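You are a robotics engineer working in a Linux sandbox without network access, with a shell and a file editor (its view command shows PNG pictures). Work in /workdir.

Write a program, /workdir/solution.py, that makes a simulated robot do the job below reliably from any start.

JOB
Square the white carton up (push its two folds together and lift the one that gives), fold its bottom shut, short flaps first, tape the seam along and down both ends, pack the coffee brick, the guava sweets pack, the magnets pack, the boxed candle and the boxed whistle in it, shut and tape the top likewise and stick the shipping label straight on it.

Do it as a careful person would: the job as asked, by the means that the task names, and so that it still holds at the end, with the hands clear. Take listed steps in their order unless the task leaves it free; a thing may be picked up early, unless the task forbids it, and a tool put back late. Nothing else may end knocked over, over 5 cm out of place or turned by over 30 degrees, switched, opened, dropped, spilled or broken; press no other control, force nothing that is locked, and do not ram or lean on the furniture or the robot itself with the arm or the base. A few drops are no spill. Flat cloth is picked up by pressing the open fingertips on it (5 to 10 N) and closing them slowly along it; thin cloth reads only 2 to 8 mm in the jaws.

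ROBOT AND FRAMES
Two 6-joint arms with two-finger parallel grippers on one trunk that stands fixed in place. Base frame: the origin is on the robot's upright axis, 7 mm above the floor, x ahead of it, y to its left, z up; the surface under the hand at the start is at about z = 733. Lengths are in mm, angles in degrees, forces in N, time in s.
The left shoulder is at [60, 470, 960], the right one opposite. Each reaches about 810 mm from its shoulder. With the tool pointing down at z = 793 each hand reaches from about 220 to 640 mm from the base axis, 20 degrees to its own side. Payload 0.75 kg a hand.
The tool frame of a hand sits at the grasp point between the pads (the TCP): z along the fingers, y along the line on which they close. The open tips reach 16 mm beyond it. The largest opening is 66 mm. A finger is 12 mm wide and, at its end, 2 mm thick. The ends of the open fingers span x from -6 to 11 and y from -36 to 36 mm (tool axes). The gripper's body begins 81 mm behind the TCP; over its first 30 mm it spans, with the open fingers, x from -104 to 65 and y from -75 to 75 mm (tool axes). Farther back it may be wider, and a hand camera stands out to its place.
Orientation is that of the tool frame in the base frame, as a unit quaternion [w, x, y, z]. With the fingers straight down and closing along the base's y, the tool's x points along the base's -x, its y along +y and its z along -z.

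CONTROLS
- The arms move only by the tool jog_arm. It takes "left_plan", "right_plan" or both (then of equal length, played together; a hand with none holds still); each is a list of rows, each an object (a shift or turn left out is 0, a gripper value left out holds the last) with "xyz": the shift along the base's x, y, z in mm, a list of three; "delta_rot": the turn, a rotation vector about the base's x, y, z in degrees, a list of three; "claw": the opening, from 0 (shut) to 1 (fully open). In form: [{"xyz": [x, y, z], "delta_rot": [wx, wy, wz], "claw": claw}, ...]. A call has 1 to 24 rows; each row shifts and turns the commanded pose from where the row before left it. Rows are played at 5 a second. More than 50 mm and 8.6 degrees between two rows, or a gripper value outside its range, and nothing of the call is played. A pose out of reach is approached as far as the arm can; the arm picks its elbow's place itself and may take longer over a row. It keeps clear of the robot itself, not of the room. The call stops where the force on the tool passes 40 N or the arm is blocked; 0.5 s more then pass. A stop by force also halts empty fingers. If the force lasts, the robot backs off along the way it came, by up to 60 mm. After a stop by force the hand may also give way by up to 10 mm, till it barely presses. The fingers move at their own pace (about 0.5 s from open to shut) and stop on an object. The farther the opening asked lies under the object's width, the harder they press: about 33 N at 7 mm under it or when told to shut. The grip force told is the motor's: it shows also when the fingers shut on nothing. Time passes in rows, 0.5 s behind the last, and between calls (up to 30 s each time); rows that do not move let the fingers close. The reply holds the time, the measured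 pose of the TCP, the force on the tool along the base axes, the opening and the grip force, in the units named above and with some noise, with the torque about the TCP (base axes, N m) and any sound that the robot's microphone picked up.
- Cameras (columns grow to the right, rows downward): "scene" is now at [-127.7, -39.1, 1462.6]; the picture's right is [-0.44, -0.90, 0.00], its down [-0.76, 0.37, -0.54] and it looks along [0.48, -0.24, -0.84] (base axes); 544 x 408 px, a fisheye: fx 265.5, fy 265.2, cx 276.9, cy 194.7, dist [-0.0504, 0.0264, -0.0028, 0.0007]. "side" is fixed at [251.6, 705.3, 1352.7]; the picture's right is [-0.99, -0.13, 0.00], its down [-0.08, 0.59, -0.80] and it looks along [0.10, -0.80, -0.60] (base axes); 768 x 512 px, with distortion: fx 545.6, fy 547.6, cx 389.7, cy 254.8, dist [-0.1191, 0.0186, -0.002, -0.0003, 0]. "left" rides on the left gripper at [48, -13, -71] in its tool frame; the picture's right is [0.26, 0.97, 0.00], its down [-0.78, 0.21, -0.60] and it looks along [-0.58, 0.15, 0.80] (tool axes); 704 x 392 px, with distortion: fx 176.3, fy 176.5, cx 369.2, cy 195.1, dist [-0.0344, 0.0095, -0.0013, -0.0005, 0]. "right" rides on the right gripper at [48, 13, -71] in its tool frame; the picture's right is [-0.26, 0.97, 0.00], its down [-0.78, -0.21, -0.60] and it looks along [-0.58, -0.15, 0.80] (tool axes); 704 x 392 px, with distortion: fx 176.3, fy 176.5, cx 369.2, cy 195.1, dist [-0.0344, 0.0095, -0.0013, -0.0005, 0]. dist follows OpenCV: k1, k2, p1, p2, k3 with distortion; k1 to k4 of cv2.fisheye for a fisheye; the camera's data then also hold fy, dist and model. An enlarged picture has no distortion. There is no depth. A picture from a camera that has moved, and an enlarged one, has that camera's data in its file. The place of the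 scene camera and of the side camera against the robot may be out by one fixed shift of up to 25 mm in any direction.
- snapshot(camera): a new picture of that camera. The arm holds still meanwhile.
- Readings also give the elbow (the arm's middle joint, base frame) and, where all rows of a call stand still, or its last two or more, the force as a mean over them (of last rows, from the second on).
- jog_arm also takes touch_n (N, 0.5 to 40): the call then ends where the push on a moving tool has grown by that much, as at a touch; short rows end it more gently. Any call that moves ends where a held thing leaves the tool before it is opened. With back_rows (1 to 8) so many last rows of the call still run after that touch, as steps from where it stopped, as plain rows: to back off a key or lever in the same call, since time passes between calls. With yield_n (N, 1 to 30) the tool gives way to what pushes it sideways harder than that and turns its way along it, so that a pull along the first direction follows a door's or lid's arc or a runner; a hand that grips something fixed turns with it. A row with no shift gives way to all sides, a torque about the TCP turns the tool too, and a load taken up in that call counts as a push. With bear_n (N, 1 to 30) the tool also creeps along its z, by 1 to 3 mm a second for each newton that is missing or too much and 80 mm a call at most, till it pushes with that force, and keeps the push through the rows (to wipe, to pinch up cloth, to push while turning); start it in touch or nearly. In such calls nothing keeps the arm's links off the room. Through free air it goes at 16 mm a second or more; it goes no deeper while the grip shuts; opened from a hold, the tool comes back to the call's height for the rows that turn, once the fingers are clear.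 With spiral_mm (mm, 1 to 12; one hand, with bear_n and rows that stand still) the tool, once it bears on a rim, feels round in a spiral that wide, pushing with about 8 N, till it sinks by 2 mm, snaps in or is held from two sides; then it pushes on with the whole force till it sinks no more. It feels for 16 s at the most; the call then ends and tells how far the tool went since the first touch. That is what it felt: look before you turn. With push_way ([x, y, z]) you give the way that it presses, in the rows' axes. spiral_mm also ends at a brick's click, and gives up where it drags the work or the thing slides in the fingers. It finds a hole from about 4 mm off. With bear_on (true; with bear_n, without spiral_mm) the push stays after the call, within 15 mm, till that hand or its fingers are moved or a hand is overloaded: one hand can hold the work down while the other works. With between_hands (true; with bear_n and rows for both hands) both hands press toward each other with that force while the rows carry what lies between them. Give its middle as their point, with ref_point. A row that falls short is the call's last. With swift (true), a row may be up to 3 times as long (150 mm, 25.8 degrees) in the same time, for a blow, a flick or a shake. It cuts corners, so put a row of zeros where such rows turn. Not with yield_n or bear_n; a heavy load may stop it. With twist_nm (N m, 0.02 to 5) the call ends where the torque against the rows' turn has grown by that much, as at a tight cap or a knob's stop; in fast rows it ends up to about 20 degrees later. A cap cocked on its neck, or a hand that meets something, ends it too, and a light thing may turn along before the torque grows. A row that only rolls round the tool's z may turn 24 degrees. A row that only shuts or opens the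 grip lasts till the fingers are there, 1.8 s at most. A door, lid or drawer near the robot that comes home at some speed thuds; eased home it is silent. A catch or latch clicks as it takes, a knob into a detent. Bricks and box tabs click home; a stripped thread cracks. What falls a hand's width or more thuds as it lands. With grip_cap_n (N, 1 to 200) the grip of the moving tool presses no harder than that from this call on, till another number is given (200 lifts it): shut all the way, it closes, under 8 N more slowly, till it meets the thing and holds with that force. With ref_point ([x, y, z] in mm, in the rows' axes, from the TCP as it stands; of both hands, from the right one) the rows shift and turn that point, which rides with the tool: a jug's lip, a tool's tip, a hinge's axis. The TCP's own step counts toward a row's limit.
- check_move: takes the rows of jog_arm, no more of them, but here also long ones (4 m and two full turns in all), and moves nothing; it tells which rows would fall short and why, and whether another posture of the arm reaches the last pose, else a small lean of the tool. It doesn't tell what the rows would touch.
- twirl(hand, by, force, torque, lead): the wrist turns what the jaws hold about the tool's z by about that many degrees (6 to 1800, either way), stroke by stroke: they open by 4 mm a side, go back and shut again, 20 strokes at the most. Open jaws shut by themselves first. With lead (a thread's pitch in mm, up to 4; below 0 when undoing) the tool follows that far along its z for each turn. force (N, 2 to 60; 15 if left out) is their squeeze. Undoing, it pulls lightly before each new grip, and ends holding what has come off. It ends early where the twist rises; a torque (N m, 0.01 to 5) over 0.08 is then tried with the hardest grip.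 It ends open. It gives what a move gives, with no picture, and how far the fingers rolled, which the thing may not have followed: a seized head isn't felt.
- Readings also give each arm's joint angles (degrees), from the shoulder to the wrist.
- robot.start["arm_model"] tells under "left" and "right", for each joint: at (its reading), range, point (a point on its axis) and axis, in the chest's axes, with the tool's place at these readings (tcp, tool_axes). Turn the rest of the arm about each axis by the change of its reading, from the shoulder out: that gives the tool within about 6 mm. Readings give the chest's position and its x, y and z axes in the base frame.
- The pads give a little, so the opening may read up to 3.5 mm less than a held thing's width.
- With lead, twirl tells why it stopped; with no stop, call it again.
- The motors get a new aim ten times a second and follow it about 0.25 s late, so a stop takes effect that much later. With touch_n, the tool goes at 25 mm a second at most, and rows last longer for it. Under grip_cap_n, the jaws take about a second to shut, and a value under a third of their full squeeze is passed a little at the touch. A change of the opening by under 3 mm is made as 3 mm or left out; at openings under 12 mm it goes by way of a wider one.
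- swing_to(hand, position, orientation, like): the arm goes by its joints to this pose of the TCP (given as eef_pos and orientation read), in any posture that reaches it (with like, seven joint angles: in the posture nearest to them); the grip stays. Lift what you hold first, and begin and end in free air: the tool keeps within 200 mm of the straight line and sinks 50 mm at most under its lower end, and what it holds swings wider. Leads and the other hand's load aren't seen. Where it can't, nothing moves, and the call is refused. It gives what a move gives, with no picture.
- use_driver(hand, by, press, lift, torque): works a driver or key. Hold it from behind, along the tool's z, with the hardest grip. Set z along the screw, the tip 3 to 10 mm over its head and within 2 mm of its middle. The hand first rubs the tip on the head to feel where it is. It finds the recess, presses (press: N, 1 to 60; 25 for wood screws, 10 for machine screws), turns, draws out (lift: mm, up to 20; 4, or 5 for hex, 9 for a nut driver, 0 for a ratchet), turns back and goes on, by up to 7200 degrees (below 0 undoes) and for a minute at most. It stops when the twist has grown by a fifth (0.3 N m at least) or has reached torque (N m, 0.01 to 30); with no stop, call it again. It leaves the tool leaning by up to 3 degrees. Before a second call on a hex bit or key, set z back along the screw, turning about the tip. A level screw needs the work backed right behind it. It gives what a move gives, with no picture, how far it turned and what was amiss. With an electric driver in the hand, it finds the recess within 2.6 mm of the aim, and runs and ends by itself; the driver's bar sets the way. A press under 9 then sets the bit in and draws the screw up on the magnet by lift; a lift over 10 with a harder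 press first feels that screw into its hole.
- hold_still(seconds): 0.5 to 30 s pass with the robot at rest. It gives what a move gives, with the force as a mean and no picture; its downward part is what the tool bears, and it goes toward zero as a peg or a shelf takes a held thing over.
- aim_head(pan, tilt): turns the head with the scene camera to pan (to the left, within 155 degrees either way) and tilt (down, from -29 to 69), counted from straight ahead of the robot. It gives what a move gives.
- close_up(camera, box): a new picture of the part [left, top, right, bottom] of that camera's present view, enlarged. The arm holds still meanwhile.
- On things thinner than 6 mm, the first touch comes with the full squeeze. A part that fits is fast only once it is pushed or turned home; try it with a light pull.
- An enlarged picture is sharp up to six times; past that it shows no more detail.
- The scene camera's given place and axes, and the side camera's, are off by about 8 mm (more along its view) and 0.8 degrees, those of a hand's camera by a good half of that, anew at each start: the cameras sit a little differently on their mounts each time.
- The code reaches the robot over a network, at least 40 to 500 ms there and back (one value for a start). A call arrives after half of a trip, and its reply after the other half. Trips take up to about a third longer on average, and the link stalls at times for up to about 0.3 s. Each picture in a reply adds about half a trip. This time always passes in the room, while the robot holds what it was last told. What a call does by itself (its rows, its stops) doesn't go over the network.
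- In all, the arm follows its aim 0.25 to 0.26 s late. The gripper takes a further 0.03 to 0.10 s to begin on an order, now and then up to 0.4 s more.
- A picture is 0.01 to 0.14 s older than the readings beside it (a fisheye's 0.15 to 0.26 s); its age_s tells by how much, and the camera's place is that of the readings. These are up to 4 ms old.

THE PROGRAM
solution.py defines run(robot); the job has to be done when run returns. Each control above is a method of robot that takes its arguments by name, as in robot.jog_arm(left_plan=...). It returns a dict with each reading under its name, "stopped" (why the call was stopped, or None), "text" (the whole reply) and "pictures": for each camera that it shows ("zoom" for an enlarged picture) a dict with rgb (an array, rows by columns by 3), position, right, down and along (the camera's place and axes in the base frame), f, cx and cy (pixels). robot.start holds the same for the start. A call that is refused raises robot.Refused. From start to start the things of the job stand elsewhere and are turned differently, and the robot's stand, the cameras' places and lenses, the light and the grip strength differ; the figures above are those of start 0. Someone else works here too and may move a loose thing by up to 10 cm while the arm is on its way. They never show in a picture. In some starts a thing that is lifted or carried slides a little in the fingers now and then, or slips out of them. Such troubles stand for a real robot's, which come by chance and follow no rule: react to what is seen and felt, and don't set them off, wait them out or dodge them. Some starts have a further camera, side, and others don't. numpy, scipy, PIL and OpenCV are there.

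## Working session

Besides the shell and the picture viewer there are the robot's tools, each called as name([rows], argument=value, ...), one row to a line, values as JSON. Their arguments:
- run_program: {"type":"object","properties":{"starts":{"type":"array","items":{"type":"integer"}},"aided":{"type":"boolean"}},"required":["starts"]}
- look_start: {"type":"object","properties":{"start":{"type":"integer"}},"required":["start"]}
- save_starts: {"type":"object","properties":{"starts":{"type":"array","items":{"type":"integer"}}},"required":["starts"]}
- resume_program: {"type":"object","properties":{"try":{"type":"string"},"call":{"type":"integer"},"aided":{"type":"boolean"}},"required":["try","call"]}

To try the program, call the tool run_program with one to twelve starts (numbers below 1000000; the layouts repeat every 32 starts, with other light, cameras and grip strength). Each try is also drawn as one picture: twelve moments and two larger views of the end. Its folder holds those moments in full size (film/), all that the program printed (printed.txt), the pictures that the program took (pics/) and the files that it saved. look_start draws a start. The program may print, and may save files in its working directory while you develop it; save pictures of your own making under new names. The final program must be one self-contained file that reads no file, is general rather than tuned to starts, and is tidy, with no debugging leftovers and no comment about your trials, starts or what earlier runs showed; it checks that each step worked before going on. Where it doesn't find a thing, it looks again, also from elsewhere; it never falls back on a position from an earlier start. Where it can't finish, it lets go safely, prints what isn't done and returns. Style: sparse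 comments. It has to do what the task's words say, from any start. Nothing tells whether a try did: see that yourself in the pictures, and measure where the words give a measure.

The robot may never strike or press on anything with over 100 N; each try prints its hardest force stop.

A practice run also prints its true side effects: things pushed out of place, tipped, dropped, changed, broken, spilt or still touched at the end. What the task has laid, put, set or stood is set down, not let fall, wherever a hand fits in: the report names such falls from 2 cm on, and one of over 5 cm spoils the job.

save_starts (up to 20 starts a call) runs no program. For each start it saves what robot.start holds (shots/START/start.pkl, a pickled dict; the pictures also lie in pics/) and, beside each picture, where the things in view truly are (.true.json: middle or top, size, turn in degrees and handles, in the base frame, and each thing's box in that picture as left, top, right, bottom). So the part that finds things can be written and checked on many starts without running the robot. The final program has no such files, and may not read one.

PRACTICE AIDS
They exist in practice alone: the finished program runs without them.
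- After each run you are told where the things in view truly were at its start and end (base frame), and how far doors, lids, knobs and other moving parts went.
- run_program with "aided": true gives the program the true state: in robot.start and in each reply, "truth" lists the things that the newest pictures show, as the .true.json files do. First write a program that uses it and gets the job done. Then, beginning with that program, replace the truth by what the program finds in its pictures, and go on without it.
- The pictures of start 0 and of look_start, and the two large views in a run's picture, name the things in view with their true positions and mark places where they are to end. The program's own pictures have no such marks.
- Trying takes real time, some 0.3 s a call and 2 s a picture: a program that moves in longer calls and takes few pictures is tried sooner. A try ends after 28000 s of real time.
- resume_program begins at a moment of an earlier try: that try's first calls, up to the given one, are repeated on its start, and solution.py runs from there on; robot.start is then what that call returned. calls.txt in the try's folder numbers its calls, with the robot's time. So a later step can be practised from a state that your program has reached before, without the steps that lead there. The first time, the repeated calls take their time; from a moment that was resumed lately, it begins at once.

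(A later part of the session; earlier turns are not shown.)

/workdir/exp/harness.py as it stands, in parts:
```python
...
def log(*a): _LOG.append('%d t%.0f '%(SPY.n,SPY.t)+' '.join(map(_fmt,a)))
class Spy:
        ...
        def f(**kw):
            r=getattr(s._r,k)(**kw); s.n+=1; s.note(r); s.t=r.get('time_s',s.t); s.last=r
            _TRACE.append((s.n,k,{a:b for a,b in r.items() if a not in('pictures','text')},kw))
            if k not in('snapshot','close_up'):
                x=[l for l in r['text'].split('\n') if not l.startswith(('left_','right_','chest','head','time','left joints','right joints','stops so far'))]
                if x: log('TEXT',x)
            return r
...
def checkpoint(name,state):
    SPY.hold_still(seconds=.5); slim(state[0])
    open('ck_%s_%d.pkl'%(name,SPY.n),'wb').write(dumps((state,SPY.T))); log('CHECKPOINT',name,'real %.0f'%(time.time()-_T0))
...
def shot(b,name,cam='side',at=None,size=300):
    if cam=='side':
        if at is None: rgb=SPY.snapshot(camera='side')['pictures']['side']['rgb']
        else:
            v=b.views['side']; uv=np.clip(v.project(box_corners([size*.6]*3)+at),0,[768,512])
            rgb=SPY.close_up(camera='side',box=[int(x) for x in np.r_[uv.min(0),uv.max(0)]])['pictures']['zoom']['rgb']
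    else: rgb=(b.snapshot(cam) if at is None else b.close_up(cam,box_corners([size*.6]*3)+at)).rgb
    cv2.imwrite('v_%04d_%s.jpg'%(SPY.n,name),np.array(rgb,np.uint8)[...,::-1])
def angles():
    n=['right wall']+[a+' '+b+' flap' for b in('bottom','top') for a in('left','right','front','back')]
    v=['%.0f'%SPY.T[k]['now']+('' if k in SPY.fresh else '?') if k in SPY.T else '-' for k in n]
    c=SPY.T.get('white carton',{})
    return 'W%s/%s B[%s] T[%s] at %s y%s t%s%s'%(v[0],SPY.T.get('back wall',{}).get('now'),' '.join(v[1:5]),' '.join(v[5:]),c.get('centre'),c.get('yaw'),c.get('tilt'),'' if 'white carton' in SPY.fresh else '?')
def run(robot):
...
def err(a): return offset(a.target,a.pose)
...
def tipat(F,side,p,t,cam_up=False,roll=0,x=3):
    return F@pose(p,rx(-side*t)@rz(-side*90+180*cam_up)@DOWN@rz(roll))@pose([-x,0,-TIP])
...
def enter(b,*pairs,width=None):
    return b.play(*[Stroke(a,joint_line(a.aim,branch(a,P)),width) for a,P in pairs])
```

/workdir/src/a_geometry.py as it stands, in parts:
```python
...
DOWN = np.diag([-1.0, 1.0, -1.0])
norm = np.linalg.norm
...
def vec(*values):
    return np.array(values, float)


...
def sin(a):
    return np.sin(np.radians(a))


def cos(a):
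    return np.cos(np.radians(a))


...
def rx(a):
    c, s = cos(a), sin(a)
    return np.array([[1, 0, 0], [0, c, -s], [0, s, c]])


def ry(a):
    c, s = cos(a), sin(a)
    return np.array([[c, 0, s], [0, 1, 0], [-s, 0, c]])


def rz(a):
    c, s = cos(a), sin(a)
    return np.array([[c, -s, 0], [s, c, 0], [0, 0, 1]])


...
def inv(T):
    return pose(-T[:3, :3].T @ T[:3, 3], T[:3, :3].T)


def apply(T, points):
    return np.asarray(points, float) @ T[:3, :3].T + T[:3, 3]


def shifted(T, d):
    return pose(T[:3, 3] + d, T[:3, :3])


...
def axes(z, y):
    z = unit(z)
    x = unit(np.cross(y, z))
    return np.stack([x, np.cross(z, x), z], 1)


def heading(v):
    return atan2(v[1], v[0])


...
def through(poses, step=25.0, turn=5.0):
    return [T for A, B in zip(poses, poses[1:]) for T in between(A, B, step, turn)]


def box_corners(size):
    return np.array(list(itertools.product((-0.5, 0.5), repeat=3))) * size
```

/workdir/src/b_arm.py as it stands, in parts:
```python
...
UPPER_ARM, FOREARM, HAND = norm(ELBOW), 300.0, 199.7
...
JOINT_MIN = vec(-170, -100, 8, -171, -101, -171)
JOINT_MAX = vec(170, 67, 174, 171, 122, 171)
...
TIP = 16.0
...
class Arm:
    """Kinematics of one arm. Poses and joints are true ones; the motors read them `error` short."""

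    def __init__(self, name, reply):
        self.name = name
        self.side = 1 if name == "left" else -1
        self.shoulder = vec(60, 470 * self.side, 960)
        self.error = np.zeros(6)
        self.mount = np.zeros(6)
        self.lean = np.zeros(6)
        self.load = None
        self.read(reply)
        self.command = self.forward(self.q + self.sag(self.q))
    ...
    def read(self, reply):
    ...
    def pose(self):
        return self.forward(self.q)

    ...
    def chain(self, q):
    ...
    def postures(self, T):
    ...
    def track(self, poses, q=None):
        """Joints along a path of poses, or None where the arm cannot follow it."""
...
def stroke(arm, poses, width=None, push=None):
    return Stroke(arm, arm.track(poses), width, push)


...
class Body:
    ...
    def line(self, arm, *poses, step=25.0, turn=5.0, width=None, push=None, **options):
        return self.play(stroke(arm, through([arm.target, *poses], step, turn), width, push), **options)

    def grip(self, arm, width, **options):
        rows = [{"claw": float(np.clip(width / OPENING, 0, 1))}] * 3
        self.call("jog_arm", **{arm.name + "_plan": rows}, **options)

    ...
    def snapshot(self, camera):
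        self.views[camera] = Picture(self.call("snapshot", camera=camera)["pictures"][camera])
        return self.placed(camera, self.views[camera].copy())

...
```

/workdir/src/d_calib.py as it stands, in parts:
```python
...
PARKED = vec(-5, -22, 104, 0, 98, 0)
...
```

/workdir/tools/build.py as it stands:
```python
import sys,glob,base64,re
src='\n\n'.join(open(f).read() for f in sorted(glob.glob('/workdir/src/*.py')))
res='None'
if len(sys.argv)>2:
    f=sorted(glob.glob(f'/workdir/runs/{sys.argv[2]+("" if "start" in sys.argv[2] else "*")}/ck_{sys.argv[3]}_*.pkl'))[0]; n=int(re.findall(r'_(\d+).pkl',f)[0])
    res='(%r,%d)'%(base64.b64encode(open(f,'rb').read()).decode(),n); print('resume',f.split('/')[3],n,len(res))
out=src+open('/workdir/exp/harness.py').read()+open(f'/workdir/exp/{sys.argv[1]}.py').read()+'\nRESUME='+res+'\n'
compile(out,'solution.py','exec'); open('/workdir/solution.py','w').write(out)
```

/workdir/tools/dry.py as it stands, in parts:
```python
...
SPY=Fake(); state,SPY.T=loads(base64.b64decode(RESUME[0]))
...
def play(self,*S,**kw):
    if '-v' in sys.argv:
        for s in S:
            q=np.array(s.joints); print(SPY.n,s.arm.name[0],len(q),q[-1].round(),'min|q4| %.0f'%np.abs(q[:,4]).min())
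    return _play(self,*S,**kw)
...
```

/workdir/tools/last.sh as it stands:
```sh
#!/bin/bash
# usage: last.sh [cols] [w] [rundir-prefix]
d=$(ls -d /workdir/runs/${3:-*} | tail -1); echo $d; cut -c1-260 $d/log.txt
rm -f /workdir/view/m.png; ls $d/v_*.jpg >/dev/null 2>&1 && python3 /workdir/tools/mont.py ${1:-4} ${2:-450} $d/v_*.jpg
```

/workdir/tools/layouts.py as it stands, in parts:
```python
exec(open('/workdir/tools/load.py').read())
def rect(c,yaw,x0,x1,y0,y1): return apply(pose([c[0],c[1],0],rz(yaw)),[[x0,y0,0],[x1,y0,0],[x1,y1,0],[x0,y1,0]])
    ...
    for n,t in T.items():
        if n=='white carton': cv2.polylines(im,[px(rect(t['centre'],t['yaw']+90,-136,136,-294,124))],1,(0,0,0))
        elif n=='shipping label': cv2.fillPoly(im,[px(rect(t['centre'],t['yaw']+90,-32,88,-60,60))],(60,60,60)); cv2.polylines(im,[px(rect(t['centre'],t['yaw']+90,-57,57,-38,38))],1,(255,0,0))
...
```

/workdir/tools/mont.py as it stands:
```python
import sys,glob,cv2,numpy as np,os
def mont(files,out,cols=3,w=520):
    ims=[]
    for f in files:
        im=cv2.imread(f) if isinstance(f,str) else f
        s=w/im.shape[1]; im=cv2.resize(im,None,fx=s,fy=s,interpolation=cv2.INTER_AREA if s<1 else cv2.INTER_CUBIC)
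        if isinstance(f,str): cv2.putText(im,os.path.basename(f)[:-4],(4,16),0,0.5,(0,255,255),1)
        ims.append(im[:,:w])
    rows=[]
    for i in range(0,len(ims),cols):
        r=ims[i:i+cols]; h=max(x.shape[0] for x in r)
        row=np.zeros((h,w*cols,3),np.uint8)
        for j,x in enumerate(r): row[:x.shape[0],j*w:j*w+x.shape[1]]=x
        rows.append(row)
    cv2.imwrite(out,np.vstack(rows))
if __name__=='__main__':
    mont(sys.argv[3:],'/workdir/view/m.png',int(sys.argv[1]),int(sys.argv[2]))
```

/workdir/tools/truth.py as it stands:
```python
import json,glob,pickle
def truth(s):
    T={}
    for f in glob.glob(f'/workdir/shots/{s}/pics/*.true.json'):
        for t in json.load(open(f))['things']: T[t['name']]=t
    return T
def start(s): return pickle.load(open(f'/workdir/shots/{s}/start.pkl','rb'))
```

View /workdir/view/m.png

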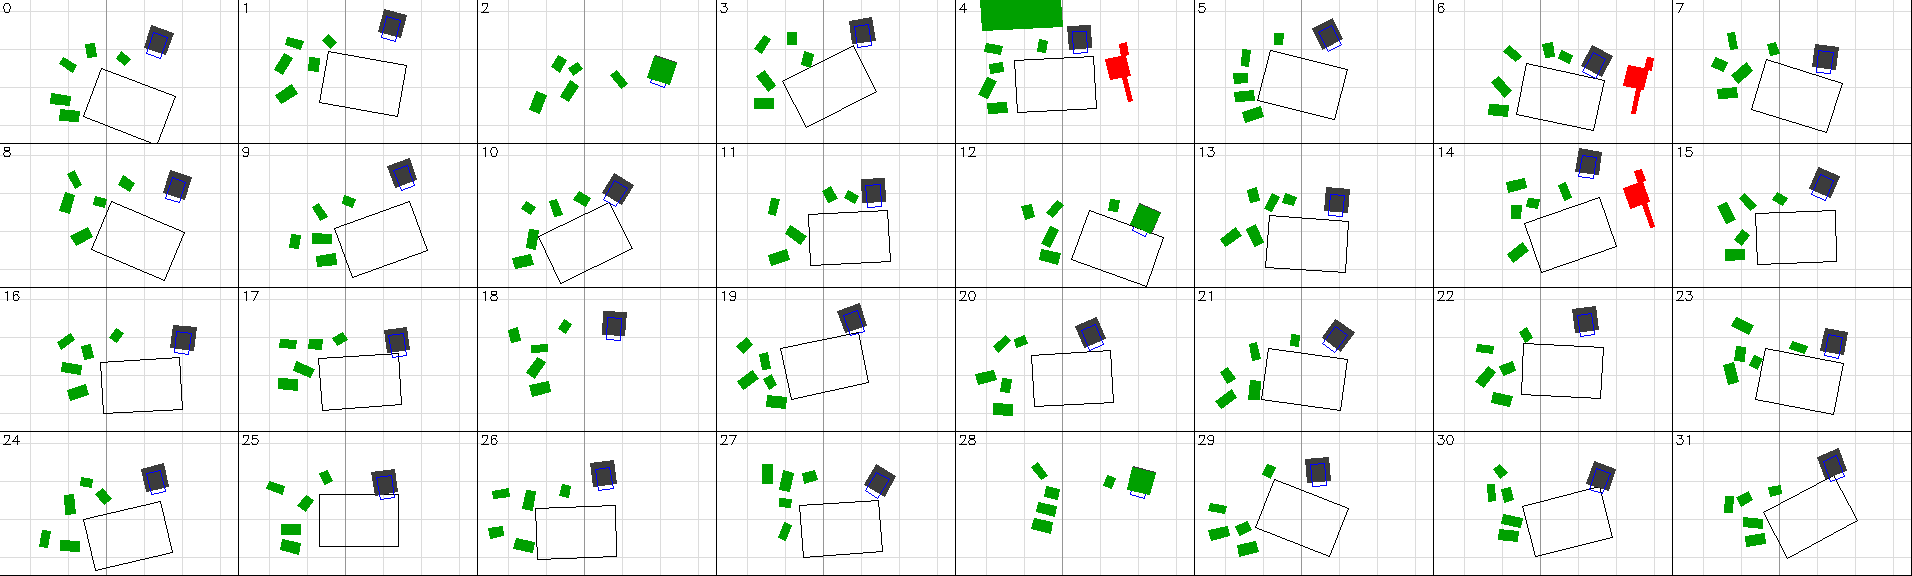

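```bash
cd /workdir && cat > tools/an9.py <<'EOF'
exec(open('/workdir/tools/load.py').read())
import collections
D=collections.defaultdict(list)
for run in('020','023','017'):
  for n,k,r,kw in pickle.load(open(glob.glob(f'/workdir/runs/{run}*/trace.pkl')[0],'rb')):
    T={t['name'].replace('white carton ',''):t for t in r.get('truth') or []}
    if 'white carton' not in T or 'back wall' not in T or 'right wall' not in T: continue
    a=T['right wall']['now']
    if a<85: continue
    c=T['white carton']; F=pose(c['centre'],rz(c['yaw']+90))
    for nm,t in T.items():
        if 'pivot' in t:
            p=apply(inv(F),[t['pivot'],t['centre']]); p[:,1]+=p[:,2]*cos(a); D[nm].append(np.r_[p.ravel(),norm(p[0]-p[1]),F[:3,:3].T@t['axis']])
for k,v in sorted(D.items()): print(k,len(v),np.mean(v,0).round(1))
for s in (2,4,12,28):
    for n,t in truth(s).items():
        if not any(w in n for w in('carton ','brick','pack','boxed')) or 'leaf' in n: print(s,t)
EOF
python3 tools/an9.py | cut -c1-220
```

```text
back bottom flap 41 [-50.5  -0.1 173.1 -93.7  -0.1 174.4  43.3  -0.   -1.    0. ]
back top flap 41 [ 50.8  -0.1 173.   94.   -0.1 173.   43.2  -0.    1.    0. ]
back wall 45 [   0.5 -120.7  170.6    0.    -0.7  173.1  120.1   -1.     0.     0. ]
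front bottom flap 31 [-50.4  -0.2   0.  -93.9   0.1   0.   43.5   0.    1.    0. ]
front top flap 16 [50.7 -0.1  0.  94.   0.2  0.2 43.3  0.  -1.  -0. ]
left bottom flap 44 [-46.7 121.4  87.2 -76.2  98.6  86.8  43.2   0.    0.    1. ]
left top flap 12 [ 46.2 120.1  88.5  89.7 120.4  88.5  43.5  -0.   -0.   -1. ]
left wall 35 [ -0.  119.  172.1  -0.1 121.3  87.2  85.   -1.    0.    0. ]
right bottom flap 45 [ -46.7 -122.5   85.7  -89.8 -122.3   85.7   43.2   -0.    -0.    -1. ]
right top flap 45 [  46.9 -122.1   85.6   90.4 -122.1   85.6   43.5    0.     0.     1. ]
right wall 45 [   0.3 -120.1    0.7    0.1 -122.2   86.4   85.8   -1.     0.     0. ]
2 {'name': 'shipping label', 'centre': [466.0, -402.0, 814.0], 'size': [76.0, 114.0, 0.0], 'yaw': -108.0, 'tilt': 0, 'foot_top_z': [814.0, 815.0], 'box': [39, 103, 129, 177]}
2 {'name': 'label feeder', 'centre': [490.0, -409.0, 777.0], 'size': [120.0, 118.0, 75.0], 'yaw': -108.0, 'tilt': 0, 'foot_top_z': [739.0, 814.0], 'box': [29, 105, 175, 178]}
4 {'name': 'white carton', 'centre': [412.0, 122.0, 751.0], 'size': [240.0, 101.0, 4.0], 'yaw': -87.0, 'tilt': 0, 'foot_top_z': [749.0, 752.0], 'box': [271, 8, 285, 100]}
4 {'name': 'shipping label', 'centre': [637.0, -93.0, 824.0], 'size': [76.0, 114.0, 0.0], 'yaw': -87.0, 'tilt': 0, 'foot_top_z': [823.0, 825.0]}
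4 {'name': 'red tape gun', 'centre': [471.0, -307.0, 778.0], 'size': [307.0, 125.0, 58.0], 'yaw': 13.0, 'tilt': 0, 'foot_top_z': [749.0, 807.0], 'handles': [[384.0, -344.0, 778.0]]}
4 {'name': 'leaflet', 'centre': [807.0, 215.0, 881.0], 'size': [420.0, 193.0, 265.0], 'yaw': -87.0, 'tilt': 0, 'foot_top_z': [749.0, 1014.0], 'box': [148, 206, 362, 384]}
12 {'name': 'white carton', 'centre': [340.0, -211.0, 744.0], 'size': [240.0, 101.0, 4.0], 'yaw': -110.0, 'tilt': 0, 'foot_top_z': [742.0, 746.0], 'box': [209, 48, 306, 158]}
12 {'name': 'shipping label', 'centre': [441.0, -425.0, 817.0], 'size': [76.0, 114.0, 0.0], 'yaw': -114.0, 'tilt': 0, 'foot_top_z': [816.0, 818.0], 'box': [11, 62, 103, 162]}
12 {'name': 'label feeder', 'centre': [465.0, -435.0, 779.0], 'size': [120.0, 118.0, 75.0], 'yaw': -114.0, 'tilt': 0, 'foot_top_z': [742.0, 817.0], 'box': [-14, 69, 161, 178]}
28 {'name': 'shipping label', 'centre': [576.0, -409.0, 816.0], 'size': [76.0, 114.0, 0.0], 'yaw': -104.0, 'tilt': 0, 'foot_top_z': [815.0, 817.0]}
28 {'name': 'label feeder', 'centre': [601.0, -415.0, 778.0], 'size': [120.0, 118.0, 75.0], 'yaw': -104.0, 'tilt': 0, 'foot_top_z': [741.0, 816.0]}
```

```bash
cd /workdir && cat > src/e_room.py <<'EOF'
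# ---------------------------------------------------------------- shapes and free paths

FINGER = np.array([(3.3 - 3.3 * k + s * (2.5 + 13.5 * k), 1 + 15 * k, 14 - 64 * k, 2.2 + 8.3 * k)
                   for k in (0, 0.1, 0.22, 0.38, 0.56, 0.77, 1) for s in (-1, 1)] + [(-9, 17, -68, 12), (9, 17, -68, 12)])
PALM = np.array([(0, y, -90, 19) for y in (-62, -38, -13, 13, 38, 62)]
                + [(-12, 0, -115, 33), (-52, 0, -128, 18), (-89, 0, -119, 30), (0, 0, -160, 36), (0, 0, -200, 40)])
LENS = np.array([(53, -13, -85, 13), (32, -8, -88, 9)])
PLATFORM = (pose([-80, 0, 783]), vec(500, 1400, 100))


def hand_spheres(arm, width):
    finger = FINGER + [0, width / 2, 0, 0]
    return np.vstack([finger, finger * [1, -1, 1, 1], PALM, LENS * [1, arm.side, 1, 1], arm.held])


def arm_spheres(arm, q, width):
    """Centres and radii of spheres that cover the arm, its hand and what it holds."""
    _, elbow, _, wrist, T = arm.chain(q)
    hand = hand_spheres(arm, width)
    links = np.vstack([np.linspace(wrist, elbow, 8)[1:], np.linspace(elbow, arm.shoulder, 6)[1:4]])
    return np.vstack([apply(T, hand[:, :3]), links]), np.r_[hand[:, 3], [38] * 4, [50] * 6]


def gaps(centres, radii, boxes):
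    """Distance of each box (pose, size) from each sphere."""
    frames, sizes = np.array([b[0] for b in boxes]), np.array([b[1] for b in boxes])
    d = np.abs((centres - frames[:, None, :3, 3]) @ frames[:, :3, :3]) - sizes[:, None] / 2
    return norm(np.maximum(d, 0), axis=2) + np.minimum(d.max(2), 0) - radii


def gap_between(a, b):
    return (norm(a[0][:, None] - b[0], axis=2) - a[1][:, None] - b[1]).min()


HALF_LENGTH, HALF_WIDTH, HALF_HEIGHT, FLAP, BOARD = 122.0, 87.0, 50.5, 86.5, 4.0


def hinge(k, end=1):
    """Frame of a flap's hinge in the carton's (x along, z to the top): x out of the wall, z along the unfolded flap.

    Flaps 0 and 2 are the short ones."""
    place = (HALF_WIDTH, 0, HALF_HEIGHT) if k % 2 else (HALF_LENGTH, 0, HALF_HEIGHT - BOARD)
    return pose(R=rz(90 * k) @ rx(90 - 90 * end)) @ pose(place)


def carton_boxes(C, upper=(0, 0, 0, 0), lower=(0, 0, 0, 0)):
    boxes = []
    for k in range(4):
        span = 2 * (HALF_LENGTH if k % 2 else HALF_WIDTH) - BOARD
        boxes.append((C @ hinge(k) @ pose([0, 0, -hinge(k)[2, 3]]), vec(BOARD, span + 2 * BOARD, 2 * HALF_HEIGHT)))
        for end, folds in ((1, upper), (-1, lower)):
            boxes.append((C @ hinge(k, end) @ pose(R=ry(-folds[k])) @ pose([0, 0, FLAP / 2]), vec(BOARD, span, FLAP)))
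    return boxes
EOF
sed -i 's/        self.load = None\n//' src/b_arm.py && python3 - <<'EOF'
s=open('/workdir/src/b_arm.py').read()
s=s.replace('''    """Kinematics of one arm. Poses and joints are true ones; the motors read them `error` short."""
''','''    """Kinematics of one arm. Poses and joints are true ones; the motors read them `error` short."""

    held = np.zeros((0, 4))
''')
open('/workdir/src/b_arm.py','w').write(s)
EOF
cat >> tools/load.py <<'EOF'
def arms():
    st=start(0); A=Arm('left',st),Arm('right',st)
    for a in A: a.aim=PARKED
    return A
def draw(sph,boxes,at=(380,0,900),k=.75,size=(520,440),views=((0,90),(0,0),(90,0)),text=''):
    out=[]
    for az,el in views:
        R=rz(az)@ry(el); right,up,dep=-R[:,1],R[:,2],R[:,0]
        im=np.full((size[1],size[0],3),255,np.uint8)
        px=lambda P:np.int32(np.c_[(P-at)@right*k+size[0]/2,-(P-at)@up*k+size[1]/2])
        for (c,r),col in zip(sph,((200,120,60),(60,60,200))):
            g=gaps(c,r,boxes).min(0)
            for p,rr,gg in zip(px(c),r,g): cv2.circle(im,tuple(map(int,p)),max(1,int(rr*k)),col if gg>-1 else (255,0,255),1 if gg>-1 else 2)
        for T,s in boxes:
            P=px(apply(T,box_corners(s)))
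            for i in range(8):
                for b_ in(1,2,4):
                    if not i&b_: cv2.line(im,tuple(map(int,P[i])),tuple(map(int,P[i|b_])),(0,0,0))
        cv2.putText(im,text,(3,14),0,.5,(0,100,0)); im[-1]=0; im[:,-1]=0; out.append(im)
    return np.hstack(out)
EOF
cat > tools/an10.py <<'EOF'
exec(open('/workdir/tools/load.py').read())
L,R=arms(); table=741
grasp=pose([-44,-17,15],ry(-36)@DOWN)@pose([-3.5,0,-6.6]); ROLLER=vec(141,-52,29)
def path(C,t0=0,t1=15,t2=55):
    # C: frame on top face centre, +x = start end
    at=lambda x,z,t:C@pose([x,0,z],axes(-Y,X)@rz(t))@pose(-ROLLER)@grasp
    return through([at(160,-50,t0),at(136,-50,t0),at(136,0,t0),at(124,12,t0),at(0,12,t1),at(-124,12,t2-10),at(-136,0,t2),at(-136,-75,t2),at(-146,-75,25),at(-190,-55,35)],15,4)
for psi in (15,0,-15,-30,-45,-60,-75):
  for c in ((360,-50),(360,0),(400,-50),(400,0)):
    row=[]
    for h in(194,109):
        P=path(pose([*c,table+h],rz(psi)))
        d=max(norm(T[:3,3]-HAND*T[:3,2]-R.shoulder) for T in P)
        Q=[R.track(P,q) for q in R.postures(P[0])]; Q=[np.array(q) for q in Q if q is not None]
        row.append('d%.0f '%d+('q4min %.0f q3 %s q5 %s'%(np.abs(Q[0][:,4]).min(),np.r_[Q[0][:,3].min(),Q[0][:,3].max()].round(),np.r_[Q[0][:,5].min(),Q[0][:,5].max()].round()) if Q else 'none'))
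    print(psi,c,row)
EOF
python3 tools/an10.py
```

```text
15 (360, -50) ['d657 none', 'd626 none']
15 (360, 0) ['d682 none', 'd652 none']
15 (400, -50) ['d688 none', 'd659 none']
15 (400, 0) ['d713 none', 'd684 none']
0 (360, -50) ['d608 none', 'd574 none']
0 (360, 0) ['d631 none', 'd599 none']
0 (400, -50) ['d639 none', 'd607 none']
0 (400, 0) ['d662 none', 'd631 none']
-15 (360, -50) ['d556 none', 'd519 none']
-15 (360, 0) ['d578 none', 'd543 none']
-15 (400, -50) ['d587 none', 'd552 none']
-15 (400, 0) ['d608 none', 'd574 none']
-30 (360, -50) ['d509 none', 'd486 none']
-30 (360, 0) ['d556 none', 'd534 none']
-30 (400, -50) ['d536 none', 'd496 none']
-30 (400, 0) ['d557 none', 'd529 none']
-45 (360, -50) ['d599 none', 'd580 none']
-45 (360, 0) ['d647 none', 'd629 none']
-45 (400, -50) ['d596 none', 'd576 none']
-45 (400, 0) ['d644 none', 'd626 none']
-60 (360, -50) ['d682 none', 'd665 none']
-60 (360, 0) ['d730 none', 'd714 none']
-60 (400, -50) ['d682 none', 'd665 none']
-60 (400, 0) ['d731 none', 'd715 none']
-75 (360, -50) ['d755 none', 'd740 none']
-75 (360, 0) ['d804 none', 'd789 none']
-75 (400, -50) ['d759 none', 'd744 none']
-75 (400, 0) ['d808 none', 'd793 none']
```

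```bash
cd /workdir && sed -i '/^for psi/,$d' tools/an10.py && cat > tools/t.py <<'EOF'
exec(open('/workdir/tools/an10.py').read())
JOINT_MIN[[3,5]]=-181; JOINT_MAX[[3,5]]=181
for psi in(-15,-35):
  for h in (194,109):
    P=path(pose([380,-30,table+h],rz(psi))); print(psi,h)
    for T in P[::6]: print(T[:3,3].round(),np.round(R.postures(T)).ravel())
EOF
python3 tools/t.py
```

```text
-15 194
[ 558.  -71. 1071.] [  28.   34.   53.   44.   58.  121.   28.   34.   53. -136.  -58.  -59.]
[ 541.  -66. 1127.] [  29.   32.   46.   40.   65.  129.   29.   32.   46. -140.  -65.  -51.]
[ 466.  -46. 1134.] [  38.   17.   69.   35.   50.  128.   38.   17.   69. -145.  -50.  -52.]
[ 382.  -24. 1136.] [  50.    6.   84.   21.   37.  137.   50.    6.   84. -159.  -37.  -43.]
[ 298.   -1. 1125.] [ 65.  -0.  96. -14.  28. 166.  65.  -0.  96. 166. -28. -14.]
[ 215.   21. 1112.] [  83.    0.  100.  -55.   34. -158.   83.    0.  100.  125.  -34.   22.]
[ 141.   41. 1087.] [  97.    7.  100.  -75.   48. -142.   97.    7.  100.  105.  -48.   38.]
[ 123.   46. 1020.] [ 101.   14.  106.  -87.   52. -128.  101.   14.  106.   93.  -52.   52.]
[ 159.   36. 1019.] [  92.    9.  109.  -81.   38. -125.   92.    9.  109.   99.  -38.   55.]
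[ 171.   33. 1046.] [  88.    4.  107.  -63.   30. -137.   88.    4.  107.  117.  -30.   43.]
-15 109
[558. -71. 986.] [  28.   36.   66.   52.   48.  107.   28.   36.   66. -128.  -48.  -73.]
[ 541.  -66. 1042.] [  29.   31.   64.   47.   52.  115.   29.   31.   64. -133.  -52.  -65.]
[ 466.  -46. 1049.] [  38.   18.   84.   45.   38.  113.   38.   18.   84. -135.  -38.  -67.]
[ 382.  -24. 1051.] [  50.    8.   98.   34.   23.  122.   50.    8.   98. -146.  -23.  -58.]
[ 298.   -1. 1040.] [  65.    4.  108.  -30.   13. -176.   65.    4.  108.  150.  -13.    4.]
[ 215.   21. 1027.] [  83.    5.  111.  -79.   28. -129.   83.    5.  111.  101.  -28.   51.]
[ 141.   41. 1002.] [  97.   13.  109.  -89.   46. -122.   97.   13.  109.   91.  -46.   58.]
[123.  46. 935.] [ 101.   24.  110.  -99.   52. -110.  101.   24.  110.   81.  -52.   70.]
[159.  36. 934.] [  92.   18.  115. -101.   38. -100.   92.   18.  115.   79.  -38.   80.]
[171.  33. 961.] [  88.   12.  114.  -92.   27. -104.   88.   12.  114.   88.  -27.   76.]
-35 194
[ 534. -130. 1071.] [  29.   15.   83.   37.   36.  132.   29.   15.   83. -143.  -36.  -48.]
[ 519. -119. 1127.] [  31.   13.   76.   29.   43.  143.   31.   13.   76. -151.  -43.  -37.]
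[ 455.  -74. 1134.] [  43.    7.   82.   10.   37.  159.   43.    7.   82. -170.  -37.  -21.]
[ 384.  -25. 1136.] [  58.    6.   85.  -17.   36. -175.   58.    6.   85.  163.  -36.    5.]
[ 313.   25. 1125.] [  73.   10.   83.  -44.   44. -155.   73.   10.   83.  136.  -44.   25.]
[ 242.   75. 1112.] [  86.   19.   74.  -59.   57. -148.   86.   19.   74.  121.  -57.   32.]
[ 179.  119. 1087.] [  95.   32.   61.  -68.   70. -150.   95.   32.   61.  112.  -70.   30.]
[ 164.  129. 1020.] [  97.   39.   64.  -74.   70. -143.   97.   39.   64.  106.  -70.   37.]
[ 195.  108. 1019.] [  92.   30.   76.  -68.   59. -133.   92.   30.   76.  112.  -59.   47.]
[ 205.  100. 1046.] [  89.   24.   78.  -59.   53. -133.   89.   24.   78.  121.  -53.   47.]
-35 109
[ 534. -130.  986.] [  29.   20.   93.   55.   26.  112.   29.   20.   93. -125.  -26.  -68.]
[ 519. -119. 1042.] [  31.   15.   89.   41.   31.  129.   31.   15.   89. -139.  -31.  -51.]
[ 455.  -74. 1049.] [  43.   10.   96.   17.   21.  152.   43.   10.   96. -163.  -21.  -28.]
[ 384.  -25. 1051.] [  58.    8.   98.  -29.   22. -163.   58.    8.   98.  151.  -22.   17.]
[ 313.   25. 1040.] [  73.   13.   95.  -59.   35. -135.   73.   13.   95.  121.  -35.   45.]
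[ 242.   75. 1027.] [  86.   22.   86.  -68.   51. -132.   86.   22.   86.  112.  -51.   48.]
[ 179.  119. 1002.] [  95.   36.   72.  -73.   65. -136.   95.   36.   72.  107.  -65.   44.]
[164. 129. 935.] [  97.   45.   70.  -78.   67. -131.   97.   45.   70.  102.  -67.   49.]
[195. 108. 934.] [  92.   36.   82.  -76.   55. -119.   92.   36.   82.  104.  -55.   61.]
[205. 100. 961.] [  89.   29.   86.  -70.   47. -117.   89.   29.   86.  110.  -47.   63.]
```

```bash
cd /workdir && cat >> src/e_room.py <<'EOF'


def pointing(head, pitch, roll=0):
    """Tool axes for fingers that point along a heading and down by a pitch; unrolled, the small camera is below."""
    return rz(head) @ ry(90 + pitch) @ rz(roll)


def fingertip(point, R, y=0.0):
    return pose(point, R) @ pose([-3.3, -y, -TIP])
EOF
cat > tools/t.py <<'EOF'
exec(open('/workdir/tools/load.py').read())
L,R=arms(); table=741
TABLE=(pose([500,0,table-50]),vec(2000,2000,100))
for c,yaw in(((437,-2),-11),((400,0),0),((400,0),20)):
  C=pose([*c,table+89],rz(yaw)@np.stack([Y,Z,X],1))
  for arm,k in((L,0),(R,2)):
    res=[]
    for h1,pitch,roll,dz in itertools.product((20,35,50),(0,12,24),(-90,-60,-30,0,30,60,90),(0,-20,-40)):
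        A=(0,30,60,78,95); P=[]
        for a in A:
            p=apply(C@hinge(k,-1)@pose(R=ry(-a)),[2,0,72])+dz*Z
            P.append(fingertip(p,pointing(yaw-arm.side*(h1+(95-a)/95*25),pitch,roll*arm.side)))
        for q in arm.postures(P[0]):
            Q=arm.track(P,q)
            if Q is None: continue
            g=1e9
            for a,q in zip(A,Q):
                cc,r=arm_spheres(arm,q,0); f=[44,0,0,0]; f[k]=a
                g=min(g,gaps(cc[r>8],r[r>8],carton_boxes(C,lower=f)+[TABLE,PLATFORM]).min())
            res.append((round(g),h1,pitch,roll,dz,int(np.abs(np.array(Q)[:,4]).min()),int(np.sign(q[4]))))
    print(c,yaw,arm.name,sorted([r for r in res if r[5]>15])[::-1][:6])
EOF
python3 tools/t.py
```

```text
(437, -2) -11 left [(17, 35, 0, -30, -20, 79, -1), (16, 35, 0, -30, 0, 77, -1), (14, 35, 0, 60, 0, 77, -1), (13, 35, 0, 30, 0, 77, -1), (12, 35, 24, 60, -40, 44, -1), (12, 35, 24, -60, -40, 44, -1)]
(437, -2) -11 right [(4, 50, 12, 0, 0, 59, -1), (4, 50, 12, -30, 0, 59, -1), (3, 50, 24, -60, -40, 45, -1), (3, 50, 24, -90, -40, 45, -1), (3, 35, 12, -30, 0, 61, 1), (3, 35, 12, -30, 0, 61, -1)]
(400, 0) 0 left [(4, 50, 12, 0, 0, 62, -1), (4, 50, 12, -30, 0, 62, -1), (4, 50, 12, -30, -20, 65, -1), (4, 50, 12, -60, -20, 65, -1), (4, 35, 12, -30, 0, 62, -1), (3, 50, 24, -60, -40, 48, -1)]
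(400, 0) 0 right [(4, 50, 12, 0, 0, 62, -1), (4, 50, 12, -30, 0, 62, -1), (4, 50, 12, -30, -20, 65, -1), (4, 50, 12, -60, -20, 65, -1), (4, 35, 12, -30, 0, 62, -1), (3, 50, 24, -60, -40, 48, -1)]
(400, 0) 20 left [(-8, 50, 24, -30, 0, 46, -1), (-8, 50, 24, -60, -20, 48, 1), (-8, 50, 24, -60, -20, 48, -1), (-10, 50, 24, 30, 0, 46, 1), (-10, 50, 24, 30, 0, 46, -1), (-10, 50, 24, -90, -40, 49, 1)]
(400, 0) 20 right [(17, 35, 0, -30, -20, 83, -1), (16, 35, 0, -30, 0, 80, -1), (14, 35, 0, 60, 0, 81, -1), (13, 35, 0, 30, 0, 80, -1), (12, 35, 24, 60, -40, 47, -1), (12, 35, 24, -60, -40, 47, -1)]
```

```bash
cd /workdir && cat >> exp/harness.py <<'EOF'
def tframe():
    """carton frame from truth: x=left, y=back, z=top"""
    T={k:SPY.T[k] for k in SPY.fresh or SPY.T}; A,B=[],[]
    w=next((T[k]['now'] if k!='back wall' else 180-T[k]['now'] for k in('right wall','left wall','back wall') if k in T),SPY.T['right wall']['now'])
    mid={'left':vec(122,0,0),'right':vec(-122,0,0),'back':vec(-85*cos(w),1.7+85*sin(w),0),'front':vec(85*cos(w),-1.7-85*sin(w),0)}
    for n,m in mid.items():
        k=n+' wall' if n!='front' else 'white carton'; h=46.6 if n in('left','right') else 50.6
        if k in T: A.append(m); B.append(T[k]['centre'])
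        for e,s in(('top',1),('bottom',-1)):
            if f'{n} {e} flap' in T: A.append(m+s*h*Z); B.append(T[f'{n} {e} flap']['pivot'])
    A,B=np.array(A),np.array(B); Rm=Rotation.align_vectors(B-B.mean(0),A-A.mean(0))[0].as_matrix()
    return pose(B.mean(0)-Rm@A.mean(0),Rm)
def report(b,t):
    C=tframe(); log(t,angles().split(' at')[0],C[:3,3],'h%.0f z%s'%(heading(C[:3,0]),np.round(np.degrees(np.arcsin(C[2,:3])))),err(b.left)[:3],err(b.right)[:3],b.left.force.round(),b.right.force.round())
EOF
cat > exp/e12.py <<'EOF'
def main(robot,st):
    b,table,F=st; table=F[2,3]
    L,R=b.arms; mid=apply(F,[0,0,80])
    b.snapshot('scene'); rep=lambda t:report(b,t)
    def v(a,back=0):
        s=25; d=s*cos(a/2)-4*sin(a/2)-back
        return tipat(F,-1,[0,-120-170*cos(a)+d*cos(a/2),4+170*sin(a)-d*sin(a/2)],90-a/2,roll=90)
    def fl(arm,a,off,h1,pitch,roll,dz):
        p=apply(C@hinge(1-arm.side,-1)@pose(R=ry(-a)),[2+off,0,72])+dz*Z
        return fingertip(p,pointing(heading(C[:3,2])-arm.side*(h1+(95-a)/95*25),pitch,roll*arm.side))
    def fold(arm,*par):
        f=lambda a,off=0:fl(arm,a,off,*par)
        enter(b,(arm,[shifted(f(0,75),150*Z),f(0,25),f(45),f(95)]),width=0); b.line(arm,f(0,25)); a0=0
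        for a in (45,70,85,100):
            b.play(stroke(arm,[f(t) for t in np.linspace(a0,a,(a-a0)//4)]),learn=False); a0=a; rep('fold %d'%a)
        shot(b,'f','scene',mid,500)
        b.play(stroke(arm,[f(t,8) for t in np.linspace(a,0,14)]),learn=False); rep('back'); b.line(arm,f(0,40),shifted(f(0,75),150*Z))
    C=tframe(); rep('start')
    b.line(L,shifted(L.target,vec(0,40,100))); fold(L,35,3,-30,-15)
    b.grip(R,66); b.line(R,v(90,30),v(80,80),step=10); b.snapshot('scene'); rep('released'); SPY.hold_still(seconds=5); rep('later')
    shot(b,'one','scene',mid,500)
    checkpoint('one',(b,table))
EOF
python3 tools/build.py e12 020 hold && python3 tools/dry.py
```

```text
resume 020_start1 61 27599
dry ok 12 calls
```

resume_program(try="020_start1", call=61, aided=true)

```text
start 1: the program ran to its end; ended at 154 s after 18 calls; force stops 0; side effects: none; picture: runs/025_start1/film.png
truly, at the start (base frame, mm): white carton middle [433.0, -7.0, 745.0], turned -100.0 degrees; coffee brick middle [365.0, 309.0, 761.0], turned -56.0 degrees; white carton inside top [389.0, 1.0, 831.0], turned -100.0 degrees; guava sweets pack middle [524.0, 325.0, 758.0], turned 149.0 degrees; magnets pack middle [521.0, 165.0, 755.0], turned 177.0 degrees; boxed candle middle [633.0, 269.0, 762.0], turned 73.0 degrees; boxed whistle middle [641.0, 83.0, 760.0], turned -138.0 degrees; shipping label middle [708.0, -240.0, 818.0], turned -105.0 degrees; white carton back bottom flap middle [311.0, -158.0, 754.0], turned to 0.0 degrees (shut 90.0, open 0.0); white carton left bottom flap middle [350.0, 43.0, 752.0], turned to 0.0 degrees (shut 90.0, open 0.0); white carton right bottom flap middle [309.0, -193.0, 748.0], turned to -0.0 degrees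 (shut 90.0, open 0.0); white carton left wall middle [438.0, 28.0, 752.0], turned to 2.0 degrees (shut 90.0, open 0.0); white carton front bottom flap middle [340.0, 9.0, 745.0], turned to 0.0 degrees (shut 90.0, open 0.0); white carton back wall middle [404.0, -174.0, 754.0], turned to 178.0 degrees (shut 90.0, open 0.0); white carton right wall middle [398.0, -209.0, 748.0], turned to 2.0 degrees (shut 90.0, open 0.0); white carton left top flap middle [527.0, 13.0, 752.0], turned to 0.0 degrees (shut 90.0, open 0.0)
truly, at the end (base frame, mm): white carton middle [453.0, 0.0, 745.0], turned -107.0 degrees; coffee brick middle [363.0, 320.0, 761.0], turned -57.0 degrees; guava sweets pack middle [524.0, 325.0, 758.0], turned 149.0 degrees; magnets pack middle [519.0, 182.0, 755.0], turned 173.0 degrees; boxed candle middle [633.0, 269.0, 762.0], turned 73.0 degrees; boxed whistle middle [652.0, 81.0, 760.0], turned -131.0 degrees; shipping label middle [708.0, -240.0, 818.0], turned -105.0 degrees; white carton right wall middle [415.0, -122.0, 832.0], turned to 85.8 degrees (shut 90.0, open 0.0); white carton right top flap middle [501.0, -149.0, 831.0], turned to -0.0 degrees (shut 90.0, open 0.0); white carton right bottom flap middle [329.0, -95.0, 832.0], turned to 0.0 degrees (shut 90.0, open 0.0); white carton left bottom flap middle [406.0, 103.0, 830.0], turned to 46.9 degrees (shut 90.0, open 0.0); white carton back wall middle [451.0, -12.0, 918.0], turned to 94.2 degrees (shut 90.0, open 0.0); white carton back top flap middle [540.0, -40.0, 918.0], turned to 0.0 degrees (shut 90.0, open 0.0); white carton back bottom flap middle [361.0, 16.0, 920.0], turned to -1.2 degrees (shut 90.0, open 0.0); white carton left wall middle [488.0, 110.0, 832.0],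 turned to 85.8 degrees (shut 90.0, open 0.0); red tape gun middle [473.0, -392.0, 772.0], turned 13.0 degrees
truly, parts that move: white carton back bottom flap turns from 90 (shut) to 0 (open) degrees: 0 at the start, -2.3 to 0 on the way, -1.2 at the end; white carton left bottom flap turns from 90 (shut) to 0 (open) degrees: 0 at the start, 0 to 84.4 on the way, 46.9 at the end; white carton right bottom flap turns from 90 (shut) to 0 (open) degrees: -0 at the start, -0 to -0 on the way, 0 at the end; white carton left wall turns from 90 (shut) to 0 (open) degrees: 2 at the start, 2 to 93 on the way, 85.8 at the end; white carton front bottom flap turns from 90 (shut) to 0 (open) degrees: 0 at the start, 0 to 0.1 on the way, 0.1 at the end; white carton back wall turns from 90 (shut) to 0 (open) degrees: 178 at the start, 87 to 178 on the way, 94.2 at the end; white carton right wall turns from 90 (shut) to 0 (open) degrees: 2 at the start, 2 to 93 on the way, 85.8 at the end; white carton left top flap turns from 90 (shut) to 0 (open) degrees: 0 at the start, 0 to 0 on the way, 0 at the end
```

```bash
cd /workdir && tools/last.sh 2 600
```

```text
/workdir/runs/025_start1
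62 t114 start W93/87.0 B[0 0 0? 0] T[0 -0 0? 0] [437.2   2.3 831.3] h79 z[-0. 90.  0.] [-2.6  1.9 -3.6] [ 1.   0.5 -0.9] [ 6. -3. -3.] [-2. -3. 12.]
67 t131 fold 45 W93/87.1 B[48 0 0 -0] T[0? -0 0? 0] [437.1   2.3 831.3] h79 z[-0. 90. -0.] [6.8 4.8 3.5] [ 1.4  0.4 -0.8] [-4. 12. 14.] [-2. -4. 14.]
68 t133 fold 70 W93/87.2 B[73 0 0 -2] T[0? -0 0? 0] [438.5   1.8 831.3] h78 z[-0. 90.  0.] [3.6 4.2 3.9] [ 1.8 -0.2 -0.9] [-7. 14. 16.] [-3. -5. 12.]
69 t134 fold 85 W92/87.6 B[79 0 0 -2] T[0? -0 0? 0] [445.2  -0.7 831.3] h75 z[-0. 90. -0.] [-0.2  1.9  4.1] [ 2.9 -1.4 -0.8] [-8. 13. 16.] [-3. -5. 13.]
70 t136 fold 100 W92/87.8 B[84 0 0 -2] T[0? -0 0? 0] [451.7  -2.9 831.3] h72 z[-0. 90. -0.] [-3.8 -1.1  4.1] [ 4.  -2.3 -1. ] [-13.  14.  17.] [ 1. -6. 14.]
72 t139 back W92/87.7 B[84 0 0 -2] T[0? -0 0? 0] [452.   -2.9 831.3] h72 z[-0. 90.  0.] [-0.8 -2.6  5.6] [ 3.9 -2.  -0.9] [-3. -2.  8.] [ 1. -4. 12.]
74 t144 TEXT ["right hand out of reach, approached as far as the arm can: row 1 (row 1: the arm can't take that pose from this posture; short by 0.0 mm and 3.0 degrees)"]
76 t147 released W86/94.2 B[47 0 0? -1] T[0? -0 0? 0] [451.7  -5.9 831.9] h73 z[ 0. 89. -1.] [-3.  -0.7 -3.2] [-1.5 -0.  -1. ] [ 1.  1. -5.] [ 6.  2. -2.]
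77 t153 later W86/94.2 B[47 0 0? -1] T[0? -0 0? 0] [451.7  -5.9 831.9] h73 z[ 0. 89. -1.] [-3.  -0.7 -3.2] [-1.5 -0.  -1. ] [ 1.  1. -5.] [ 6.  2. -2.]
79 t154 CHECKPOINT one real 46
79 t154 END real 46
```

View /workdir/view/m.png

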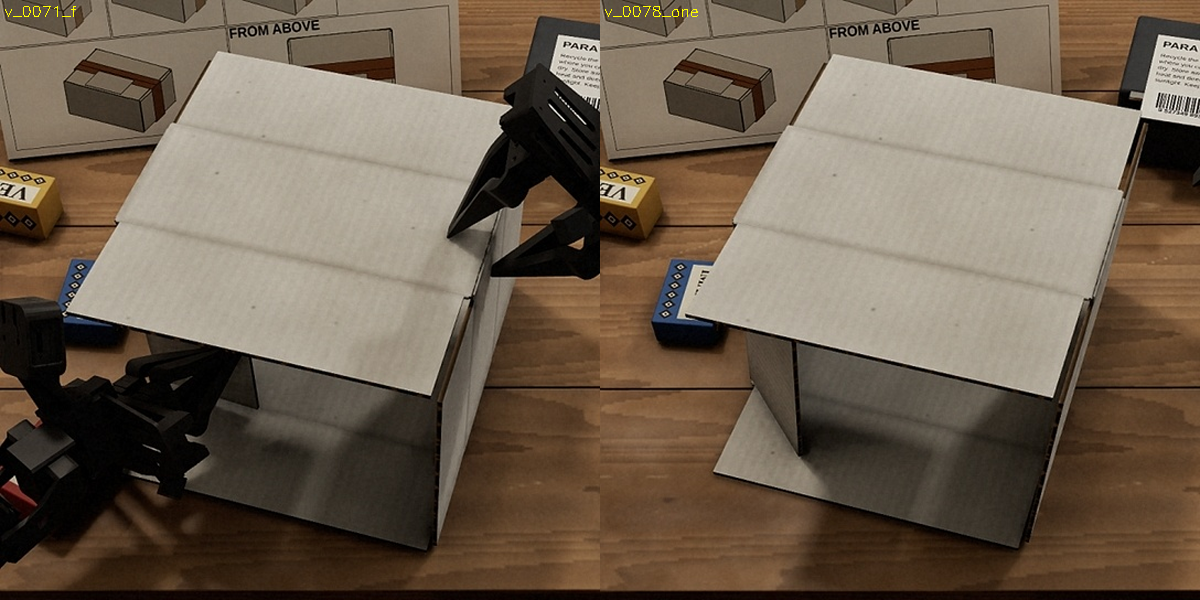

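```bash
cd /workdir
cat > tools/t.py <<'EOF'
exec(open('/workdir/tools/an10.py').read())
for beta in (0,35,55):
 grasp=pose([-44,-17,15],ry(-beta)@DOWN@rz(180))@pose([-3.5,0,-6.6])
 for psi in (-15,-30,-45):
  for c in ((360,-50),(380,-90),(380,0)):
    row=[]
    for h in(192,109):
        P=path(pose([*c,table+h],rz(psi)))
        D=[norm(T[:3,3]-HAND*T[:3,2]-R.shoulder) for T in P]
        Q=[R.track(P,q) for q in R.postures(P[0])]; Q=[np.array(q) for q in Q if q is not None]
        row.append('d%.0f %.0f '%(max(D[:15]),max(D[15:]))+('q4min %.0f q3 %s q5 %s'%(np.abs(Q[0][:,4]).min(),np.r_[Q[0][:,3].min(),Q[0][:,3].max()].round(),np.r_[Q[0][:,5].min(),Q[0][:,5].max()].round()) if Q else 'none'))
    print(beta,psi,c,row)
EOF
python3 tools/t.py
```

```text
0 -15 (360, -50) ['d484 407 q4min 30 q3 [-76.  26.] q5 [-75.  68.]', 'd467 379 q4min 47 q3 [-67.  20.] q5 [-66.  53.]']
0 -15 (380, -90) ['d488 402 q4min 32 q3 [-79.  20.] q5 [-70.  70.]', 'd471 373 q4min 50 q3 [-71.  15.] q5 [-63.  55.]']
0 -15 (380, 0) ['d523 450 q4min 28 q3 [-78.  22.] q5 [-73.  73.]', 'd507 425 q4min 43 q3 [-68.  17.] q5 [-66.  57.]']
0 -30 (360, -50) ['d422 405 q4min 25 q3 [-60.  52.] q5 [-96.  53.]', 'd398 393 q4min 41 q3 [-48.  43.] q5 [-83.  36.]']
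0 -30 (380, -90) ['d425 368 q4min 27 q3 [-66.  46.] q5 [-91.  58.]', 'd402 352 q4min 44 q3 [-55.  38.] q5 [-78.  41.]']
0 -30 (380, 0) ['d460 452 q4min 23 q3 [-59.  52.] q5 [-99.  54.]', 'd438 441 q4min 37 q3 [-46.  43.] q5 [-86.  36.]']
0 -45 (360, -50) ['d369 488 q4min 25 q3 [-31.  70.] q5 [-115.   27.]', 'd338 478 q4min 42 q3 [-22.  63.] q5 [-101.   15.]']
0 -45 (380, -90) ['d368 449 q4min 25 q3 [-43.  65.] q5 [-108.   37.]', 'd338 438 q4min 42 q3 [-32.  58.] q5 [-95.  22.]']
0 -45 (380, 0) ['d409 537 q4min 23 q3 [-23.  75.] q5 [-123.   20.]', 'd381 527 q4min 38 q3 [-16.  66.] q5 [-109.   12.]']
35 -15 (360, -50) ['d558 485 q4min 26 q3 [-91.  48.] q5 [-64.  60.]', 'd521 440 q4min 12 q3 [-101.   57.] q5 [-79.  84.]']
35 -15 (380, -90) ['d558 477 q4min 22 q3 [-94.  50.] q5 [-69.  64.]', 'd522 431 q4min 9 q3 [-108.   58.] q5 [-83.  91.]']
35 -15 (380, 0) ['d595 526 none', 'd561 485 q4min 14 q3 [-100.   51.] q5 [-69.  76.]']
35 -30 (360, -50) ['d508 512 q4min 32 q3 [-79.  44.] q5 [-57.  53.]', 'd466 489 q4min 17 q3 [-84.  60.] q5 [-76.  73.]']
35 -30 (380, -90) ['d508 472 q4min 31 q3 [-82.  47.] q5 [-63.  57.]', 'd467 447 q4min 16 q3 [-88.  62.] q5 [-81.  78.]']
35 -30 (380, 0) ['d545 555 q4min 36 q3 [-76.  37.] q5 [-47.  45.]', 'd505 535 q4min 21 q3 [-82.  51.] q5 [-65.  63.]']
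35 -45 (360, -50) ['d466 602 none', 'd419 583 q4min 13 q3 [-74.  58.] q5 [-66.  67.]']
35 -45 (380, -90) ['d464 562 q4min 29 q3 [-74.  39.] q5 [-48.  55.]', 'd417 542 q4min 17 q3 [-77.  64.] q5 [-76.  71.]']
35 -45 (380, 0) ['d504 648 none', 'd461 630 none']
55 -15 (360, -50) ['d615 547 none', 'd575 500 q4min 41 q3 [-72.  26.] q5 [-50.  52.]']
55 -15 (380, -90) ['d613 536 none', 'd572 488 q4min 37 q3 [-75.  28.] q5 [-55.  58.]']
55 -15 (380, 0) ['d653 588 none', 'd615 544 none']
55 -30 (360, -50) ['d574 583 q4min 64 q3 [-62.  18.] q5 [-33.  32.]', 'd529 559 q4min 49 q3 [-63.  21.] q5 [-39.  43.]']
55 -30 (380, -90) ['d572 543 q4min 62 q3 [-63.  21.] q5 [-38.  37.]', 'd527 518 q4min 47 q3 [-65.  24.] q5 [-45.  48.]']
55 -30 (380, 0) ['d611 627 none', 'd569 604 none']
55 -45 (360, -50) ['d537 672 none', 'd488 651 none']
55 -45 (380, -90) ['d534 632 none', 'd485 610 none']
55 -45 (380, 0) ['d575 718 none', 'd530 698 none']
```

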